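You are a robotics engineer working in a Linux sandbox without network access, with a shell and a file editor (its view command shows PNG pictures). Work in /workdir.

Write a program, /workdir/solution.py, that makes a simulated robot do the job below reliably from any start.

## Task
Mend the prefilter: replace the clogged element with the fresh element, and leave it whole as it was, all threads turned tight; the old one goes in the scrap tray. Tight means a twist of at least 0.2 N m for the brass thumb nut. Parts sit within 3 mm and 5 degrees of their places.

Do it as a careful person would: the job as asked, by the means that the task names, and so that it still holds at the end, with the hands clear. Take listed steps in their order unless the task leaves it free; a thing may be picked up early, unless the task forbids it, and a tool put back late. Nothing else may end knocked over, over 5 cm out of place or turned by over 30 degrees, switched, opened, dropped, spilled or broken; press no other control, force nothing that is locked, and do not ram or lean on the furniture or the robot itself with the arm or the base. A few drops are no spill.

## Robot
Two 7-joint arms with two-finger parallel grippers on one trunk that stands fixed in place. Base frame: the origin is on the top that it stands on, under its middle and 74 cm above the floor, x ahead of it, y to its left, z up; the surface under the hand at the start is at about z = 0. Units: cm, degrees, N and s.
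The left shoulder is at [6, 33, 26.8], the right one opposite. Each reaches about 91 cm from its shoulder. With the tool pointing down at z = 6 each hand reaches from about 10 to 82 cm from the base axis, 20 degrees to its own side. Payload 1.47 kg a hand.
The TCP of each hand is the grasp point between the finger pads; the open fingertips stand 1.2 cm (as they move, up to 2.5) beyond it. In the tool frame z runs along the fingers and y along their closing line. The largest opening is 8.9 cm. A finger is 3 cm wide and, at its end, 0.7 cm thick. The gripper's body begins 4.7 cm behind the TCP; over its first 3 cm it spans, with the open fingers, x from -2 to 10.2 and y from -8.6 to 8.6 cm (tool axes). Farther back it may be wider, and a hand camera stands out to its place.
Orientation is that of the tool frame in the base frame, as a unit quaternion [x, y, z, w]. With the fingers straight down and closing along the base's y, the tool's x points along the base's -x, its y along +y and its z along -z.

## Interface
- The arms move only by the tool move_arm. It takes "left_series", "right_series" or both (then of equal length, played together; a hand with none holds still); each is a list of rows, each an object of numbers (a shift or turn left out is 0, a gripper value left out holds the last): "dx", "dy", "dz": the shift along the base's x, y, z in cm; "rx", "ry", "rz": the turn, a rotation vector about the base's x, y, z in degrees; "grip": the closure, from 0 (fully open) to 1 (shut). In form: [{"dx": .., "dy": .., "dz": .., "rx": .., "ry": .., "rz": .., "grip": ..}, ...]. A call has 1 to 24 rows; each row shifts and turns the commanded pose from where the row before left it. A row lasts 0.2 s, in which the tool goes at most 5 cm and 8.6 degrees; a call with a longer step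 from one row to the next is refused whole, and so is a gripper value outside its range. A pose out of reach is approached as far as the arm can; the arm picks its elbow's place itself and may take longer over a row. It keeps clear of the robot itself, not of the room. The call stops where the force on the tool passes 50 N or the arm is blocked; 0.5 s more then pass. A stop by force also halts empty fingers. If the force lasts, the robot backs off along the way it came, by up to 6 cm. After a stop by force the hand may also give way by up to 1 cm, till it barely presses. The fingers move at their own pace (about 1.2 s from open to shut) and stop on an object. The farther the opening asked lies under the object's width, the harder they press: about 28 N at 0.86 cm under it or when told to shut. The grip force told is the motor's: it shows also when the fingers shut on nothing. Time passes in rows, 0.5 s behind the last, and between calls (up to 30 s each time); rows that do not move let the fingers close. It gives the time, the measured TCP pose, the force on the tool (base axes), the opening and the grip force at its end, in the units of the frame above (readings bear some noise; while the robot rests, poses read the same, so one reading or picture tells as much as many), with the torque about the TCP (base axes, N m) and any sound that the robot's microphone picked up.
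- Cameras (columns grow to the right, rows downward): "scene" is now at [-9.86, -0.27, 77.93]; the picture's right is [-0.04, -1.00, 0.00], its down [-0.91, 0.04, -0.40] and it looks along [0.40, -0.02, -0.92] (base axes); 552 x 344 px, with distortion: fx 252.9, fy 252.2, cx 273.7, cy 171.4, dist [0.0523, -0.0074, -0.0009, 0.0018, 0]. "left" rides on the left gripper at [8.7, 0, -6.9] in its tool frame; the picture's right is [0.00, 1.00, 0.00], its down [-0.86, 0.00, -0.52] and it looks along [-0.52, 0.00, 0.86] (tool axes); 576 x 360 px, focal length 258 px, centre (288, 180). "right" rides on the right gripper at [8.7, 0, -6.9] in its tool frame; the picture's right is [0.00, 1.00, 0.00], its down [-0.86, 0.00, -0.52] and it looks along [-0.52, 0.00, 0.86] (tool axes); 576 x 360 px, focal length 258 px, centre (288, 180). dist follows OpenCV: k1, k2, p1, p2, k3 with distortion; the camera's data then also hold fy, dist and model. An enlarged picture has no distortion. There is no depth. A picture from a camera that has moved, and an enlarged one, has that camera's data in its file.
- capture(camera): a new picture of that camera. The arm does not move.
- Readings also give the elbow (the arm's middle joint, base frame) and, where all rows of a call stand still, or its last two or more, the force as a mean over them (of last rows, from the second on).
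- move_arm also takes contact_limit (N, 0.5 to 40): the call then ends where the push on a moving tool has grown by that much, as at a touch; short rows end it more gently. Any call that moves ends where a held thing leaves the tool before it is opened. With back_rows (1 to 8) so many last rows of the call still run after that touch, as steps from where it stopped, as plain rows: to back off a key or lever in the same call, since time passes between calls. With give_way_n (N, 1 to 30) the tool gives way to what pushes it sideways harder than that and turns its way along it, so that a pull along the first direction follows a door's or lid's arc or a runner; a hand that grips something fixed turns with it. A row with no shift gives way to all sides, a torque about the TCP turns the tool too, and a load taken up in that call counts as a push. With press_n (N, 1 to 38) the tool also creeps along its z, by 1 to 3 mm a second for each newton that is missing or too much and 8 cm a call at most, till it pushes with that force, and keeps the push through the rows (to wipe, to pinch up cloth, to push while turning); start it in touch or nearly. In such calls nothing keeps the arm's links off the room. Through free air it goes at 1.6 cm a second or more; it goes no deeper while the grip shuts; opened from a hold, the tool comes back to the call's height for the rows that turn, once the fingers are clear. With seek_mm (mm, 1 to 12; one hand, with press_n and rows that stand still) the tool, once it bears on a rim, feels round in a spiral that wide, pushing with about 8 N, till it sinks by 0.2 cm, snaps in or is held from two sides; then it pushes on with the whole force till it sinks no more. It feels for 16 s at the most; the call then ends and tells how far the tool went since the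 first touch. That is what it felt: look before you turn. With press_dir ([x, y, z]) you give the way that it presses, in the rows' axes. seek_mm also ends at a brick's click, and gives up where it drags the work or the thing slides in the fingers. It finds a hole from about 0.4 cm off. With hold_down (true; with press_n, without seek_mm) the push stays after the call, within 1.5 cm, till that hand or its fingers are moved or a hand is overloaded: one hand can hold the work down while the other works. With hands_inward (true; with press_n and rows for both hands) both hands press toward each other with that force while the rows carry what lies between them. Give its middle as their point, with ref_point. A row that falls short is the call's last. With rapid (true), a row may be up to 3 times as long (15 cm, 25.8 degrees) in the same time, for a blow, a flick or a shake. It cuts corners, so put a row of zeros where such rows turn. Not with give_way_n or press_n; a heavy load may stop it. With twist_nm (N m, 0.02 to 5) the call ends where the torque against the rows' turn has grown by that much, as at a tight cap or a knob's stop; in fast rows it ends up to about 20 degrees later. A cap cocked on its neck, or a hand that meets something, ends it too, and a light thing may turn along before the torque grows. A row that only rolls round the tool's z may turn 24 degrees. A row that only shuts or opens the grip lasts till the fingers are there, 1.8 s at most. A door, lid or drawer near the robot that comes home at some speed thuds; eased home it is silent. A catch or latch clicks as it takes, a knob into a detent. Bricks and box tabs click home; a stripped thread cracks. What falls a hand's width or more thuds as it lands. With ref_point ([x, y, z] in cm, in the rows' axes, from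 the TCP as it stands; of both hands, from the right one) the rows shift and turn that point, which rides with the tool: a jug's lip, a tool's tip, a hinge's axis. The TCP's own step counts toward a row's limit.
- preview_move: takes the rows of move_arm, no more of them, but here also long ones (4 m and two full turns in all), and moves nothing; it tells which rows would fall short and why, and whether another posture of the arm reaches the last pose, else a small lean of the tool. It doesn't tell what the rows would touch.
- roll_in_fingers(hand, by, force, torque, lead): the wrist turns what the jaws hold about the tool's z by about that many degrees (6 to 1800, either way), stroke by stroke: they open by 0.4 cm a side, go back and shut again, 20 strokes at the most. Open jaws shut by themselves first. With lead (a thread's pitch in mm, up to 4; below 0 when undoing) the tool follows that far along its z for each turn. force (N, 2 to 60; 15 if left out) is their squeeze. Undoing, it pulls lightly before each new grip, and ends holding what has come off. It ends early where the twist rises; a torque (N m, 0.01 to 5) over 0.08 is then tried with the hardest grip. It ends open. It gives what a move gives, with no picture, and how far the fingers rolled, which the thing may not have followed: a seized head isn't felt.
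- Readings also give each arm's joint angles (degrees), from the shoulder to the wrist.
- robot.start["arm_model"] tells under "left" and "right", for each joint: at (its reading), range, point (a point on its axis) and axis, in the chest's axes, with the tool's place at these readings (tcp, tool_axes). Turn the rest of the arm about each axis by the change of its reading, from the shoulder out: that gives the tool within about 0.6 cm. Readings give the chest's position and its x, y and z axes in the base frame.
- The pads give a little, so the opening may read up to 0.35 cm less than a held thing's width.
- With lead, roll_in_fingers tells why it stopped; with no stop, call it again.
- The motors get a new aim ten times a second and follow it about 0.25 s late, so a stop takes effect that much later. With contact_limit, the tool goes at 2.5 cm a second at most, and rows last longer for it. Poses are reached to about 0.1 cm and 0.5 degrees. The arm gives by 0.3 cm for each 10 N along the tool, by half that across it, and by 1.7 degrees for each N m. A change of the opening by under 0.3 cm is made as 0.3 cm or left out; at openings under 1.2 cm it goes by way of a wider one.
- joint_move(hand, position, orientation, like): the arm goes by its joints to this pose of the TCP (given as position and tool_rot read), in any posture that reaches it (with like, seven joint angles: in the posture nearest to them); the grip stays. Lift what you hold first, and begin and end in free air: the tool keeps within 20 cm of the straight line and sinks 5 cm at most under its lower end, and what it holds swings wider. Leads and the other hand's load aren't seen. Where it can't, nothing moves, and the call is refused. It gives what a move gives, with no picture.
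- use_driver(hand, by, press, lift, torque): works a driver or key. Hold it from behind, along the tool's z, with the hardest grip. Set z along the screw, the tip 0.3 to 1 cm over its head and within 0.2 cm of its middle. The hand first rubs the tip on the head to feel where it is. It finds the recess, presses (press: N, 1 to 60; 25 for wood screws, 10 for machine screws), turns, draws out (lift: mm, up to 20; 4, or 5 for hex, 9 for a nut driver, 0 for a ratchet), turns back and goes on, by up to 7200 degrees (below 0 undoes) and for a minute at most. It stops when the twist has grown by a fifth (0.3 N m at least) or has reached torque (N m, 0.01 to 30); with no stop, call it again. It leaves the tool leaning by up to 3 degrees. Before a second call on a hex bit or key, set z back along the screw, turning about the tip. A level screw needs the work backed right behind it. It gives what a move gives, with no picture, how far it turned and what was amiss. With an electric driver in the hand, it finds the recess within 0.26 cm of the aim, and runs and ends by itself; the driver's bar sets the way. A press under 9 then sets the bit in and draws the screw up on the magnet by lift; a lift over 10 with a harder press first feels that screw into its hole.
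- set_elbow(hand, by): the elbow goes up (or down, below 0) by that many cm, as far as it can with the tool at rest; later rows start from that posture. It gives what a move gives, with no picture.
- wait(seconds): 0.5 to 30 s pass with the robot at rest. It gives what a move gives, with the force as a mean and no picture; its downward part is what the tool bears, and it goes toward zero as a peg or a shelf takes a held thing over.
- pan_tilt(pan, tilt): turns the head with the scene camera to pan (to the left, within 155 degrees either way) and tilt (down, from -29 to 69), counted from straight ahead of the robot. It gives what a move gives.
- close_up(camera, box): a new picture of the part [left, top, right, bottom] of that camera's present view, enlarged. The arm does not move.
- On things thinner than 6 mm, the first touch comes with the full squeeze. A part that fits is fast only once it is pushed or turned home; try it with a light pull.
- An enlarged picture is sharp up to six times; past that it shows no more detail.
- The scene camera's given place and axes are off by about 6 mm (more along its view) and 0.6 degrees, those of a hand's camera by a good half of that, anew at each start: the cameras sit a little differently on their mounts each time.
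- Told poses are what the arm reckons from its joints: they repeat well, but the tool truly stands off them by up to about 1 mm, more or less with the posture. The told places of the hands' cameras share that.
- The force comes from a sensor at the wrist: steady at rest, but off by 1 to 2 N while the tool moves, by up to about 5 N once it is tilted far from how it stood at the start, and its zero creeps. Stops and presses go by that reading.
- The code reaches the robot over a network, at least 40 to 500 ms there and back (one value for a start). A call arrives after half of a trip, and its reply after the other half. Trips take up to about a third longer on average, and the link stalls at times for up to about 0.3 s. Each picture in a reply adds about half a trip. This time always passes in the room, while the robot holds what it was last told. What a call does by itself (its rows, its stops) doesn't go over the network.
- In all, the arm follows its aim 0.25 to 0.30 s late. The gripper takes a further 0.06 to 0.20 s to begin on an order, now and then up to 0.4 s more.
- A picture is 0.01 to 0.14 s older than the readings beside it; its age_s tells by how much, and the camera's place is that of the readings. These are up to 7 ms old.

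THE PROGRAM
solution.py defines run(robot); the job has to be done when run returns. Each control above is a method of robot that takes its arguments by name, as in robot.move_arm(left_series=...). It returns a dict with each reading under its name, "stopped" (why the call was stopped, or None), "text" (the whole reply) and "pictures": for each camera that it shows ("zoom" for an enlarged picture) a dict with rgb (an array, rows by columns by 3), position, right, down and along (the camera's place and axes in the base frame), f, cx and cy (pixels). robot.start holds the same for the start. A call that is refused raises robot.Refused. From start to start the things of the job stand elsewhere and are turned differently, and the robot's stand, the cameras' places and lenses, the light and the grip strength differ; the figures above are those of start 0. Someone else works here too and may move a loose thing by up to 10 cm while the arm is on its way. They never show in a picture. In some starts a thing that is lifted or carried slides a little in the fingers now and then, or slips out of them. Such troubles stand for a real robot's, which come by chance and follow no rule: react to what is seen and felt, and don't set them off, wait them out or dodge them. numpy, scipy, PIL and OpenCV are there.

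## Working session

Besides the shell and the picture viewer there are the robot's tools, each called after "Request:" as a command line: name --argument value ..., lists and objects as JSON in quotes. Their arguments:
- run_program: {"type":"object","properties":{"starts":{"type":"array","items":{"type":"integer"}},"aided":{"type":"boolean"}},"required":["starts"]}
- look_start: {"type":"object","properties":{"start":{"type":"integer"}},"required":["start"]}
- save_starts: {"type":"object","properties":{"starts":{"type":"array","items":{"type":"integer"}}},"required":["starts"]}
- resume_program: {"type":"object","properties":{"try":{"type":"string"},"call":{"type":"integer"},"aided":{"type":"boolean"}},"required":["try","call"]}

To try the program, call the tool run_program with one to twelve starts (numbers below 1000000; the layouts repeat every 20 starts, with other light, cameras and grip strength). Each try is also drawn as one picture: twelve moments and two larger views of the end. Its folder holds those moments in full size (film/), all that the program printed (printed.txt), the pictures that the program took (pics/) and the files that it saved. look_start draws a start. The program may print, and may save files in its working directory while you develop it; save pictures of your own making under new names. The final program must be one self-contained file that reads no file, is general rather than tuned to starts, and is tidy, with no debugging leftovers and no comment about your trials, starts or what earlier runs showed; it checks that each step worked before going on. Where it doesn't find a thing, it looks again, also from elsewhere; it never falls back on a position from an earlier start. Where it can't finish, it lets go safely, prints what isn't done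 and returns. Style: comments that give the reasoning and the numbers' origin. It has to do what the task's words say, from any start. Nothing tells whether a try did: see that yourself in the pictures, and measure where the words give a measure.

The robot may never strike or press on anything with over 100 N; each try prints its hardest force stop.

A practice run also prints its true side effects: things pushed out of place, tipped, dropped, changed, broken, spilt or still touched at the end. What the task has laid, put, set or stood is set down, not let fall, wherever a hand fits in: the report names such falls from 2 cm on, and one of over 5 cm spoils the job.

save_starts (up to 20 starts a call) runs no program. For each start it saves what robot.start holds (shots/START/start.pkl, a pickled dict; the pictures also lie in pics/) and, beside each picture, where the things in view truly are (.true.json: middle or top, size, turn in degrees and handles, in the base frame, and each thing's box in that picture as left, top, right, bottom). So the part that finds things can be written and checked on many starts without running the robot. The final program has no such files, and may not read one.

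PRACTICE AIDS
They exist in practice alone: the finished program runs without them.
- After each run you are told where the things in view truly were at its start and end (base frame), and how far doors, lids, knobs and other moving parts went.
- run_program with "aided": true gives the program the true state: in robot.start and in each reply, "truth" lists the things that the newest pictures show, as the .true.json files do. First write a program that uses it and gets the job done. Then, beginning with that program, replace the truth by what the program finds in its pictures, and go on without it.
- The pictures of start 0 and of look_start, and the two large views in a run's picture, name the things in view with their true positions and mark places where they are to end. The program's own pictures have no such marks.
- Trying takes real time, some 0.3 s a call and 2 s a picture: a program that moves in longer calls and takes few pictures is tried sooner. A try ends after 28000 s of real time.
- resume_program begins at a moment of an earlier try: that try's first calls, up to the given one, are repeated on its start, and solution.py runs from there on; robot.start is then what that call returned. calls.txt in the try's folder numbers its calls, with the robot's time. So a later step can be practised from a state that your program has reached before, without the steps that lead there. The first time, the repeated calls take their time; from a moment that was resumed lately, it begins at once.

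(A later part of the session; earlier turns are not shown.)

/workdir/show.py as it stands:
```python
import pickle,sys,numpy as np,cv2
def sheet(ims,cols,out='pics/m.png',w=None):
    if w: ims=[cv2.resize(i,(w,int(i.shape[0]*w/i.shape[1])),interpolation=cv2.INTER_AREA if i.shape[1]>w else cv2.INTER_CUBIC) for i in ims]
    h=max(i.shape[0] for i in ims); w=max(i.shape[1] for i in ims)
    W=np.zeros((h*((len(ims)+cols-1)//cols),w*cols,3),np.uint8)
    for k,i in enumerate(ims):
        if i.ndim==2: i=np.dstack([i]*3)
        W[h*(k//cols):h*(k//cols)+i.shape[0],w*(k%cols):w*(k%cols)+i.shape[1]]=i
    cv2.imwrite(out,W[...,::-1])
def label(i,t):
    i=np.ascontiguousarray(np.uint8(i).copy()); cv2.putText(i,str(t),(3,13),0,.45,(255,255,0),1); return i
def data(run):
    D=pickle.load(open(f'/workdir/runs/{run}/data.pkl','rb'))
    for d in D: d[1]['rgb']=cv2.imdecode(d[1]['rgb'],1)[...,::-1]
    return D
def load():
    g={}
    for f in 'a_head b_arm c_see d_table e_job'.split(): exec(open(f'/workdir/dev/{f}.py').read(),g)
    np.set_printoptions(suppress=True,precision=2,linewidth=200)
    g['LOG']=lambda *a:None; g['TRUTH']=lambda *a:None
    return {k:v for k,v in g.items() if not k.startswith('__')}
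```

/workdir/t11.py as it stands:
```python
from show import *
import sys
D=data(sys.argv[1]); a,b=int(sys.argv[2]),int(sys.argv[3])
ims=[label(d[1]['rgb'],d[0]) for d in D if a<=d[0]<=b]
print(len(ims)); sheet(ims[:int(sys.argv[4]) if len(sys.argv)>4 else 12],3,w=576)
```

Request:
run_program --starts '[361,370,371,372,373,374]' --aided true

```text
start 361: the program ran to its end; ended at 1573 s after 899 calls; force stops 0; side effects: none; picture: runs/066_start361/film.png
truly, at the start (base frame, cm): fresh element middle [19.2, 19.4, 2.5], turned 123.0 degrees; filter cover middle [26.5, 10.2, 7.7], turned -135.0 degrees; brass thumb nut middle [29.9, 13.6, 12.3], turned -135.0 degrees; brass thumb nut middle [23.1, 6.9, 12.3], turned -135.0 degrees; clogged element middle [26.5, 10.2, 6.5], turned -135.0 degrees; scrap top [17.3, -11.7, 0.4], turned -135.0 degrees; leaflet middle [66.2, 17.5, 13.3], turned -120.0 degrees; scrap tray middle [17.3, -11.7, 1.1], turned -135.0 degrees
truly, at the end (base frame, cm): fresh element middle [26.5, 10.2, 6.5], turned -67.0 degrees; filter cover middle [26.6, 10.2, 7.7], turned -135.0 degrees; brass thumb nut middle [29.9, 13.6, 12.3], turned -74.0 degrees; brass thumb nut middle [23.1, 6.9, 12.3], turned -5.0 degrees; clogged element middle [17.4, -11.6, 2.9], turned -58.0 degrees; scrap top [17.3, -11.6, 0.4], turned -135.0 degrees; scrap tray middle [17.3, -11.6, 1.1], turned -135.0 degrees
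The filter is mended.

start 370: the program ran to its end; ended at 2206 s after 1045 calls; force stops 0; side effects: sf nut was dropped, not set down; sf cover was dropped, not set down; sf nut was dropped, not set down; picture: runs/066_start370/film.png
truly, at the start (base frame, cm): fresh element middle [11.3, 10.2, 2.5], turned 146.0 degrees; filter cover middle [33.6, 17.3, 7.7], turned -135.0 degrees; brass thumb nut middle [37.0, 20.7, 12.3], turned -135.0 degrees; brass thumb nut middle [30.2, 13.9, 12.3], turned -135.0 degrees; clogged element middle [33.6, 17.3, 6.5], turned -135.0 degrees; scrap top [24.4, -4.6, 0.4], turned -135.0 degrees; leaflet middle [56.4, 13.6, 13.3], turned -149.0 degrees; scrap tray middle [24.4, -4.6, 1.1], turned -135.0 degrees
truly, at the end (base frame, cm): fresh element middle [33.6, 17.3, 6.5], turned 176.0 degrees; filter cover middle [33.7, 17.3, 7.7], turned -135.0 degrees; brass thumb nut middle [37.0, 20.7, 12.3], turned -170.0 degrees; brass thumb nut middle [30.2, 13.9, 12.3], turned -6.0 degrees; clogged element middle [21.2, -3.4, 2.9], turned -27.0 degrees; scrap top [23.8, -5.3, 0.4], turned -135.0 degrees; scrap tray middle [23.8, -5.3, 1.1], turned -135.0 degrees
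The filter is mended.

start 371: the program ran to its end; ended at 1045 s after 632 calls; force stops 0; side effects: sf clogged was dropped, not set down; picture: runs/066_start371/film.png
truly, at the start (base frame, cm): fresh element middle [14.8, 10.8, 2.5], turned 179.0 degrees; filter cover middle [26.5, 10.2, 7.7], turned -135.0 degrees; brass thumb nut middle [29.9, 13.6, 12.3], turned -135.0 degrees; brass thumb nut middle [23.1, 6.9, 12.3], turned -135.0 degrees; clogged element middle [26.5, 10.2, 6.5], turned -135.0 degrees; scrap top [17.3, -11.7, 0.4], turned -135.0 degrees; leaflet middle [50.9, 6.6, 13.3], turned -127.0 degrees; scrap tray middle [17.3, -11.7, 1.1], turned -135.0 degrees
truly, at the end (base frame, cm): fresh element middle [13.0, 11.4, 2.5], turned 172.0 degrees; filter cover middle [38.5, 19.5, 3.7], turned -122.0 degrees; brass thumb nut middle [25.0, -3.0, 0.9], turned -139.0 degrees; brass thumb nut middle [14.4, 0.0, 1.1], turned -133.0 degrees; clogged element middle [24.6, -3.6, 3.3], turned -54.0 degrees; scrap top [17.3, -11.7, 0.4], turned -135.0 degrees; scrap tray middle [17.3, -11.7, 1.1], turned -135.0 degrees; leaflet middle [50.9, 6.6, 13.3], turned -127.0 degrees
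Not done: put the clogged element in the tray; fit the fresh element; fit the cover; fit the first nut; fit th

start 372: the program ran to its end; ended at 1607 s after 833 calls; force stops 0; side effects: none; picture: runs/066_start372/film.png
truly, at the start (base frame, cm): fresh element middle [12.1, 1.3, 2.5], turned 31.0 degrees; filter cover middle [26.5, 10.2, 7.7], turned -135.0 degrees; brass thumb nut middle [29.9, 13.6, 12.3], turned -135.0 degrees; brass thumb nut middle [23.1, 6.9, 12.3], turned -135.0 degrees; clogged element middle [26.5, 10.2, 6.5], turned -135.0 degrees; scrap top [17.3, -11.7, 0.4], turned -135.0 degrees; leaflet middle [51.0, 1.1, 13.3], turned -138.0 degrees; scrap tray middle [17.3, -11.7, 1.1], turned -135.0 degrees
truly, at the end (base frame, cm): fresh element middle [26.5, 10.2, 6.5], turned 96.0 degrees; filter cover middle [26.5, 10.3, 7.7], turned -135.0 degrees; brass thumb nut middle [29.9, 13.6, 12.3], turned 74.0 degrees; brass thumb nut middle [23.1, 6.9, 12.3], turned -19.0 degrees; clogged element middle [17.4, -11.6, 2.9], turned -103.0 degrees; scrap top [17.3, -11.7, 0.4], turned -135.0 degrees; leaflet middle [51.0, 1.1, 13.3], turned -138.0 degrees; scrap tray middle [17.3, -11.7, 1.1], turned -135.0 degrees
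The filter is mended.

start 373: the program ran to its end; ended at 1486 s after 803 calls; force stops 0; side effects: sf scrap was pushed out of place; picture: runs/066_start373/film.png
truly, at the start (base frame, cm): fresh element middle [37.7, 16.0, 2.5], turned 89.0 degrees; filter cover middle [26.5, 10.2, 7.7], turned -135.0 degrees; brass thumb nut middle [29.9, 13.6, 12.3], turned -135.0 degrees; brass thumb nut middle [23.1, 6.9, 12.3], turned -135.0 degrees; clogged element middle [26.5, 10.2, 6.5], turned -135.0 degrees; scrap top [21.1, -6.0, 0.4], turned 110.0 degrees; scrap tray middle [21.1, -6.0, 1.1], turned 110.0 degrees
truly, at the end (base frame, cm): fresh element middle [26.5, 10.2, 6.5], turned 121.0 degrees; filter cover middle [26.5, 10.2, 7.7], turned -135.0 degrees; brass thumb nut middle [29.9, 13.6, 12.3], turned -90.0 degrees; brass thumb nut middle [23.1, 6.9, 12.3], turned 130.0 degrees; clogged element middle [33.3, -10.4, 2.0], turned 134.0 degrees; scrap top [33.1, -10.2, 0.4], turned 101.0 degrees; scrap tray middle [33.1, -10.2, 1.1], turned 101.0 degrees
The filter is mended.

start 374: the program ran to its end; ended at 1936 s after 1060 calls; force stops 0; side effects: none; picture: runs/066_start374/film.png
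truly, at the start (base frame, cm): fresh element middle [13.0, 13.1, 2.5], turned 52.0 degrees; filter cover middle [26.5, 10.3, 7.7], turned -135.0 degrees; brass thumb nut middle [29.9, 13.6, 12.3], turned -135.0 degrees; brass thumb nut middle [23.1, 6.9, 12.3], turned -135.0 degrees; clogged element middle [26.5, 10.3, 6.5], turned -135.0 degrees; scrap top [17.3, -11.7, 0.4], turned -135.0 degrees; scrap tray middle [17.3, -11.7, 1.1], turned -135.0 degrees; leaflet middle [64.6, 16.9, 13.3], turned -123.0 degrees
truly, at the end (base frame, cm): fresh element middle [26.5, 10.2, 6.5], turned -82.0 degrees; filter cover middle [26.6, 10.3, 7.7], turned 45.0 degrees; brass thumb nut middle [29.6, 25.6, 0.9], turned -108.0 degrees; brass thumb nut middle [63.5, -7.0, 1.3], turned -28.0 degrees; clogged element middle [17.5, -11.5, 2.9], turned -57.0 degrees; scrap top [17.3, -11.6, 0.4], turned -135.0 degrees; scrap tray middle [17.3, -11.6, 1.1], turned -135.0 degrees
Not done: fit the first nut; fit the second nut; tighten the nuts; see that the clogged element is still in th
```

```bash
cd /workdir && python3 sm.py 066 1500; grep -v guesses runs/066_start371/log.txt | cut -c1-200 | awk '$1>=200' | head -70
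```

```text
== 066_start361  899 1573.3 The filter is mended.
||
  77 DROP(35,16,18) ex-100!(35,16,0.9,t0) ex-100!(39,15,1.1,t50) ex+8!(30,12,14.2,t47 e0.3 t0) ex+9!(30,12,14.2,t50 e0.3 t0) g50 p | p | G 
  198 DROP(31,-3,24) ex-29!(29,0,4.2,t50) ex+9!(49,-20,3.5,t180) g <233 stopped in row 2 (right hand): the held thing left the tool; the> ex+20t90 ex+15t90 g p | G p ex+22 | ex+28 G 
  340 DROP(27,10,19) ex-17!(27,11,6.0,t93) ex-11!(27,9,6.5,t0) ex+17t89 g p ex+25t89 g90 p ex+30 G i i i ex+21 | ex+13t90 g p ex+16t90 g90 <524  (14.12 -7.02 38.81) (73.10 56.10 -2.30 71.90 -51.90 82.10 130.3> <525  (14.80 -6.43 36.91) (71.80 60.10 -0.40 70.10 -53.60 81.30 132.7> p <526  (14.80 -6.43 36.91) (71.80 59.90 -0.40 70.40 -53.60 81.20 132.8> <527  (12.90 -5.81 36.80) (75.60 60.30 0.50 64.50 -51.40 87.60 130.80> <528  (12.50 -6.90 39.71) (76.00 54.30 0.20 65.60 -51.00 90.80 127.00> ex+30 G i | ex+27t50 g50 p ex+29 G ex+30 G [636 the fingers missed the first nut] ex-100!(43,17,0.9,t0) ex+31 G i | ex+29 G i ||ex+22 |
== 066_start370 1045 2206.0 The filter is mended.
||p | 
  123 DROP(30,29,18) ex+30!(26,28,0.8,t178) ex+27!(26,28,0.9,t178) g p | G 
  170 DROP(21,9,24) ex-21!(16,10,3.6,t-1) ex+16t110 g p | G p ex+22 | ex+27 G i ex+16 | ex+27t90 g90 p ex+36 G i | ex+33 G 
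  381 DROP(34,-12,26) ex-100!(34,-12,0.9,t0) ex+6t69 ex+7t69 ex-3!(21,-3,3.6,t34) [437 something is in the fingers' way] ex+7t50 ex-3!(21,-2,3.5,t45) ex+2!(22,-3,4.7,t45) ex-0!(22,-3,4.4,t3) [493 something is in the fingers' way] ex+8t50 ex-4!(20,-2,3.0,t50) ex-3!(22,-4,3.9,t90) ex+7t90 ex-1!(21,-3,1.8,t50) ex+1!(21,-4,4.6,t0) ex-4!(20,-3,3.1,t50) ex-4!(21,-4,3.6,t90) [614 something is in the fingers' way] ex+6t90 ex-8!(21,-3,2.1,t50) ex-3!(20,-3,3.3,t0) ex+2!(21,-4,4.5,t36) ex+5t53 ex-4!(20,-3,3.6,t45) ex-4!(21,-4,3.9,t90) ex+3!(21,-4,4.6,t39) g p ex+27t53 g50 p ex+33 G i | ex+28t180 g77 p ex+23t90 g90 p ex+31 G i ||ex+21 ex+18 |
== 066_start371  632 1045.2 Not done: put the clogged element in the tray; fit the fresh element; 
||
  77 DROP(26,18,18) ex-100!(26,18,0.9,t0) ex-100!(30,14,11.3,t0 e1.0 t0) ex+22t50 g [120 the first nut is pinched askew against something] ex+20t50 [143 something is in the fingers' way] ex+23t50 ex+20t54 g pL | p | G p | G 
  273 DROP(21,-5,26) ex-17!(23,-4,3.0,t34 e1.3 t90) ex-100!(14,13,2.9,t40) ex-14!(23,-4,2.8,t39 e1.8 t90) [387 the clogged element is not in sight] ex-16!(24,-4,2.9,t31 e1.4 t90) ex-100!(14,13,2.9,t40) ex-16!(23,-5,2.8,t40 e1.9 t90) [509 the clogged element is not in sight] ex-18!(24,-4,3.3,t41 e0.8 t90) ex-100!(14,13,2.9,t40) ex-15!(23,-4,2.8,t40 e1.7 t90) [626 the clogged element is not in sight]
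== 066_start372  833 1606.8 The filter is mended.
||p | 
  125 DROP(23,19,18) ex-100!(23,19,0.9,t0) ex+30t180 g77 p | G <188 stopped in row 3 (right hand): the held thing left the tool; the> ex+22t4 g3.38 
  205 DROP(36,22,21) ex-31!(33,19,4.5,t54) ex+19t130 g pL | G p ex+22 | ex+30 G i i i ex+21 | ex+17t130 <375  (22.29 -11.20 38.79) (52.10 56.10 5.60 36.70 -4.30 97.40 1.70)> g40 p ex+16t89 <413  (17.42 -8.61 39.50) (64.90 54.70 0.20 71.30 -37.00 64.40 -62.10> <414  (17.42 -8.61 39.50) (64.90 54.70 0.20 71.30 -37.00 64.40 -62.00> g90 <429  (14.61 -7.70 39.91) (71.70 53.70 -2.30 82.40 -62.90 67.20 131.1> p <430  (14.61 -7.70 39.91) (71.70 53.80 -2.30 82.40 -62.90 67.20 131.1> ex+27 G i | ex+31 G 
  490 DROP(23,7,18) ex-34!(24,10,11.5,t58 e1.1 t0) ex+27 ex+29 g p ex+30 G i i i i | ex+24t90 g p ex+24t90 g90 <652  (14.00 -6.59 37.87) (73.40 58.00 -1.40 69.40 -51.60 83.40 130.6> <653  (14.21 -5.99 36.09) (73.40 61.60 -1.70 67.90 -51.60 81.90 132.2> p <654  (14.20 -5.89 36.12) (73.40 61.60 -1.70 67.90 -51.60 81.90 132.2> <655  (12.39 -5.37 35.80) (77.20 62.20 -0.80 61.60 -49.50 88.40 130.1> <656  (11.90 -6.52 38.90) (77.70 55.80 -1.20 62.80 -49.20 91.90 126.2> ex+32 G i ||ex+21 |
== 066_start373  803 1486.4 The filter is mended.
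||p | p | G 
  146 DROP(34,-2,24) ex-15!(29,-1,4.1,t60) ex+15t85 [179 something is in the fingers' way] ex+11t85 [206 something is in the fingers' way] ex+14t85 g pL | G 
  267 DROP(24,1,26) ex+21t90 ex+24t90 g p ex+25t89 | ex+30 G i ex+21 | ex+21t85 [369 something is in the fingers' way] ex+21 ex+19t88 [396 something is in the fingers' way] ex+20 ex+13t88 g p ex+18t89 g90 p ex+36 G i | ex+31 G 
  534 DROP(29,26,18) ex-100!(29,26,0.9,t0) ex+30!(24,17,0.9,t180) g77 p ex+32 ex+33 G i | ex+32 G i ||ex+25t89 |
== 066_start374 1060 1935.5 Not done: fit the first nut; fit the second nut; tighten the nuts; see
||p | p | G <137 stopped in row 6 (right hand): the held thing left the tool; the> ex+21 g p+1.1 | G p ex+23 | ex+30 G <223 stopped in row 4 (right hand): the held thing left the tool; the> ex+31 ex+30 G 
  253 DROP(12,11,20) ex+22t90 ex+24t90 g p ex+25t90 g90 <313  (14.81 -7.50 39.31) (71.20 55.00 -1.30 72.30 -52.00 83.00 130.4> <314  (15.08 -6.70 37.52) (71.20 58.80 -1.60 70.70 -52.00 81.50 132.0> p <315  (15.01 -6.82 37.58) (71.30 58.60 -1.60 71.00 -52.00 81.50 132.1> <316  (13.29 -6.11 37.29) (75.00 59.30 -0.70 64.70 -49.90 88.00 130.1> <317  (12.79 -7.11 39.71) (75.40 54.20 -0.90 65.60 -49.60 90.80 126.9> ex+29 G i ex+21 | ex+34 G 
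  384 DROP(27,8,24) ex-5!(28,11,10.4,t-1) ex-7!(23,7,9.3,t34) ex-7!(27,9,10.8,t0) ex+28!(40,-16,3.6,t180) g90 p ex+20 ex+16t89 g p ex+18t89 g90 p ex+35 G i | ex+32 G 
  560 DROP(33,15,18) ex-100!(33,15,0.9,t0) ex-100!(30,14,11.3,t0) ex-100t90 [667 the first nut is not in sight] ex-100!(33,15,0.9,t0) ex-100!(30,14,11.3,t0) ex+24!(63,-7,2.2,t90 e1.2 t90) [713 something is in the hand's way] ex+24!(62,-7,2.6,t87 e1.7 t90) [764 something is in the hand's way] ex+12t90 [787 something is in the hand's way] ex+24!(63,-7,2.5,t90 e1.4 t90) [809 something is in the hand's way] ex-100!(63,-7,2.5,t90 e1.4 t90) [909 the first nut is not in sight] ex+23t90 [929 something is in the hand's way] ex+24!(63,-7,2.3,t90 e1.2 t90) [951 something is in the hand's way] ex-100!(63,-7,2.3,t90 e1.2 t90) [1054 the first nut is not in sight]
 200  380.5 repose ([-34.00 84.00 25.00] 128.00 0.00) [-128.00 38.00 -0.00 60.00 -0.00 82.00 -0.00] [-127.00 38.00 -3.00 59.00 2.00 82.00 -1.00] [-7.00 51.00 46.00]
 201  380.5 go_over 0 ([29.91 13.67 14.15] 139.88 0.00) z 19.30 2
 235  487.7 unscrewed 14 0.00 2.60
 236  487.7 go_over 0 ([25.00 -3.00 2.75] 42.65 0.26) z 17.60 2
 241  502.8 put_down second nut right [25.00 -3.00 0.90] -0.03 -15.00 0.26 [46.00 4.00 11.00 153.00 -2.00 23.00 17.00] 1.71
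 246  512.3 repose ([24.98 -3.02 30.00] 42.65 0.00) [58.00 -24.00 -0.00 129.00 -0.00 76.00 15.00] [56.00 -24.00 2.00 128.00 1.00 76.00 14.00] [2.00 -39.00 56.00]
 246  512.3 DONE take the second nut off
 246  512.3   grips ((0.65 -20 0.00 0.00) (7.11 -20 0 0.00) (7.11 -20 0 0.00))
 247  512.3 go_over 0 ([26.52 10.28 12.70] 45.00 0.00) z 18.20 2
 253  521.8 grip cover 2.80 [-0.40 0.00 0.40] True 0.00 [57.00 9.00 8.00 123.00 -2.00 48.00 21.00]
 255  524.2 go_over 0 ([38.50 19.50 8.70] 58.24 0.00) z 23.55 2
 259  536.9 put_down cover right [38.50 19.50 3.70] 0.01 0.00 0.00 [54.00 37.00 5.00 89.00 -4.00 54.00 2.00] 0.56
 261  541.0 DONE take the cover off
 261  541.0   grips ((1.81 -5 0.00 0.00) (1.82 10 0.00 0.00) (1.84 -20 0.00 0.00) (1.87 -35 0.00 0.00))
 262  541.0 go_over 0 ([26.52 10.28 8.70] 60.00 0.00) z 17.30 2
 269  553.9 grip clogged element 3.16 [-0.30 0.00 0.30] True 0.00 [55.00 14.00 10.00 125.00 -3.00 41.00 7.00]
 271  556.3 go_over 0 ([21.35 -4.62 26.00] 60.00 0.00) z 26.00 2
 273  560.4    ! move_arm heard: thud
 273  560.4 INJECT [21.34 -4.59 26.01] -0.00
 274  561.9 TROUBLE it slipped out of the fingers
 276  563.1 go_over 0 ([25.31 -4.10 18.14] 7.00 0.00) z 18.14 2
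 279  565.8 go_over 0 ([18.93 -1.40 18.14] 127.00 0.00) z 18.14 2
 282  570.6 examine clogged element right -0.17 [23.48 -4.14 3.02 11.79 34.21 0.00] (TRUE (24.60 -3.60 3.30) -54.00 90) ()
 287  579.1 repose ([30.00 -14.00 42.00] 38.37 0.00) [38.00 -30.00 0.00 113.00 -0.00 97.00 -0.00] [37.00 -30.00 1.00 113.00 0.00 97.00 -0.00] [-2.00 -39.00 55.00]
 295  579.1 go_over 0 ([16.35 15.62 18.14] 47.00 0.00) z 19.30 2
 299  587.3 go_over 0 ([9.72 13.59 18.14] 167.00 0.00) z 18.14 2
 302  592.3 examine clogged element right -1.00 [13.62 12.69 2.94 247.63 40.00 0.00] (TRUE (24.60 -3.60 3.30) -54.00 90) ()
 303  592.3 go_over 0 ([24.47 2.77 26.00] 67.00 0.00) z 26.00 2
 307  597.8 go_over 0 ([28.11 -4.15 18.14] 7.00 0.00) z 18.14 2
 311  602.9 go_over 0 ([21.73 -1.45 18.14] 127.00 0.00) z 18.14 2
 316  609.2 examine clogged element right -0.14 [23.06 -4.35 2.76 13.34 38.65 0.00] (TRUE (24.60 -3.60 3.30) -54.00 90) ()
 321  617.7 repose ([30.00 -14.00 42.00] 38.37 0.00) [38.00 -30.00 0.00 113.00 -0.00 97.00 -0.00] [37.00 -30.00 1.00 113.00 0.00 97.00 -1.00] [-2.00 -39.00 55.00]
 323  617.7 go_over 0 ([23.13 26.36 26.00] 67.00 0.00) z 26.00 2
 328  626.5 go_over 0 ([23.13 0.36 26.00] 67.00 0.00) z 26.00 2
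 332  631.6 go_over 0 ([49.71 14.64 26.00] -33.00 0.00) z 26.00 2
 336  637.6 go_over 0 ([38.19 -0.61 26.00] 127.00 0.00) z 26.00 2
 345  653.1 repose ([30.00 -14.00 42.00] 38.37 0.00) [38.00 -30.00 0.00 113.00 -0.00 97.00 -0.00] [37.00 -30.00 1.00 113.00 0.00 97.00 -0.00] [-2.00 -39.00 55.00]
 346  655.6 repose ([11.00 82.00 32.00] 85.00 0.00) [-84.00 3.00 -0.00 99.00 -0.00 79.00 1.00] [-85.00 3.00 1.00 98.00 -0.00 79.00 1.00] [7.00 40.00 56.00]
 347  658.4 repose ([36.00 48.00 36.00] 27.00 0.00) [-27.00 -27.00 -0.00 121.00 -0.00 86.00 0.00] [-26.00 -27.00 -0.00 121.00 -0.00 86.00 0.00] [-2.00 29.00 55.00]
 348  658.4 go_over 0 ([25.46 50.85 26.00] 47.00 0.00) z 26.00 2
 354  667.7 repose ([11.00 82.00 32.00] 85.00 0.00) [-84.00 3.00 -0.00 99.00 -0.00 79.00 1.00] [-76.00 3.00 -8.00 99.00 0.00 79.00 1.00] [7.00 39.00 56.00]
 355  669.5 repose ([-34.00 84.00 25.00] 128.00 0.00) [-128.00 38.00 -0.00 60.00 -0.00 82.00 -0.00] [-127.00 38.00 -3.00 59.00 2.00 83.00 -1.00] [-7.00 51.00 47.00]
 356  669.5 go_over 0 ([27.13 -29.37 26.00] 27.00 0.00) z 26.00 2
 362  677.0 repose ([30.00 -14.00 42.00] 38.37 0.00) [38.00 -30.00 0.00 113.00 -0.00 97.00 -0.00] [37.00 -30.00 1.00 113.00 0.00 97.00 -0.00] [-2.00 -39.00 55.00]
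 363  679.6 repose ([11.00 82.00 32.00] 85.00 0.00) [-84.00 3.00 -0.00 99.00 -0.00 79.00 1.00] [-84.00 3.00 -0.00 99.00 -0.00 79.00 1.00] [7.00 40.00 56.00]
 364  682.3 repose ([36.00 48.00 36.00] 27.00 0.00) [-27.00 -27.00 -0.00 121.00 -0.00 86.00 0.00] [-26.00 -27.00 -0.00 121.00 -0.00 86.00 0.00] [-2.00 29.00 55.00]
 365  682.3 go_over 0 ([70.13 26.36 26.00] 67.00 0.00) z 26.00 2
 368  687.0 go_over 0 ([50.13 48.63 26.00] 27.00 0.00) z 26.00 2
 374  696.8 repose ([11.00 82.00 32.00] 85.00 0.00) [-84.00 3.00 -0.00 99.00 -0.00 79.00 1.00] [-75.00 3.00 -10.00 99.00 0.00 79.00 0.00] [7.00 39.00 56.00]
 375  698.8 repose ([-34.00 84.00 25.00] 128.00 0.00) [-128.00 38.00 -0.00 60.00 -0.00 82.00 -0.00] [-127.00 38.00 -2.00 60.00 2.00 82.00 -1.00] [-8.00 51.00 47.00]
 376  698.8 go_over 0 ([35.64 -20.60 26.00] 87.00 0.00) z 26.00 2
 382  707.1 repose ([30.00 -14.00 42.00] 38.37 0.00) [38.00 -30.00 0.00 113.00 -0.00 97.00 -0.00] [36.00 -30.00 2.00 113.00 1.00 97.00 -1.00] [-2.00 -39.00 55.00]
 383  709.0 repose ([11.00 82.00 32.00] 85.00 0.00) [-84.00 3.00 -0.00 99.00 -0.00 79.00 1.00] [-84.00 2.00 -0.00 99.00 0.00 79.00 1.00] [7.00 39.00 56.00]
 384  711.7 repose ([36.00 48.00 36.00] 27.00 0.00) [-27.00 -27.00 -0.00 121.00 -0.00 86.00 0.00] [-26.00 -27.00 -0.00 121.00 -0.00 86.00 1.00] [-2.00 29.00 55.00]
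 385  711.7 go_over 0 ([69.34 37.35 26.00] -73.00 0.00) z 26.00 2
 387  715.5 TROUBLE the clogged element is not in sight
 389  717.2    ? preview left hand would fall short: row 1 (row 1: the arm is stretched; short by 0.7 cm and 0.0 degrees; no clear posture reaches the last pose from here; it does with the tool turned
 390  717.2 go_over 0 ([28.00 24.00 36.00] -22.25 0.00) z 36.00 2
 394  727.0 repose ([11.00 82.00 32.00] 85.00 0.00) [-84.00 3.00 -0.00 99.00 -0.00 79.00 1.00] [-75.00 3.00 -10.00 99.00 0.00 79.00 0.00] [7.00 40.00 56.00]
 395  729.7 repose ([-34.00 84.00 25.00] 128.00 0.00) [-128.00 38.00 -0.00 60.00 -0.00 82.00 -0.00] [-126.00 38.00 -3.00 59.00 2.00 83.00 -1.00] [-7.00 51.00 47.00]
 396  729.7 go_over 0 ([25.32 -5.01 18.14] -6.00 0.00) z 19.30 2
 400  733.8 go_over 0 ([19.71 -0.94 18.14] 114.00 0.00) z 18.14 2
 403  738.6 examine clogged element right -0.16 [23.52 -4.30 2.88 7.14 31.31 0.00] (TRUE (24.60 -3.60 3.30) -54.00 90) ()
 408  746.9 repose ([30.00 -14.00 42.00] 38.37 0.00) [38.00 -30.00 0.00 113.00 -0.00 97.00 -0.00] [36.00 -30.00 1.00 113.00 1.00 97.00 -1.00] [-2.00 -39.00 55.00]
 416  746.9 go_over 0 ([17.01 14.93 18.14] 34.00 0.00) z 19.30 2
 420  754.7 go_over 0 ([10.10 14.45 18.14] 154.00 0.00) z 18.14 2
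 423  759.7 examine clogged element right -1.00 [13.70 12.69 2.94 247.63 40.00 0.00] (TRUE (24.60 -3.60 3.30) -54.00 90) ()
 424  759.7 go_over 0 ([26.04 1.88 26.00] 54.00 0.00) z 26.00 2
 428  764.4 go_over 0 ([27.87 -3.52 18.14] 14.00 0.00) z 18.14 2
 432  769.7 go_over 0 ([21.21 -1.61 18.14] 134.00 0.00) z 18.14 2
```

```bash
cd /workdir && python3 t11.py 066_start371 274 316 9
```

```text
14
```

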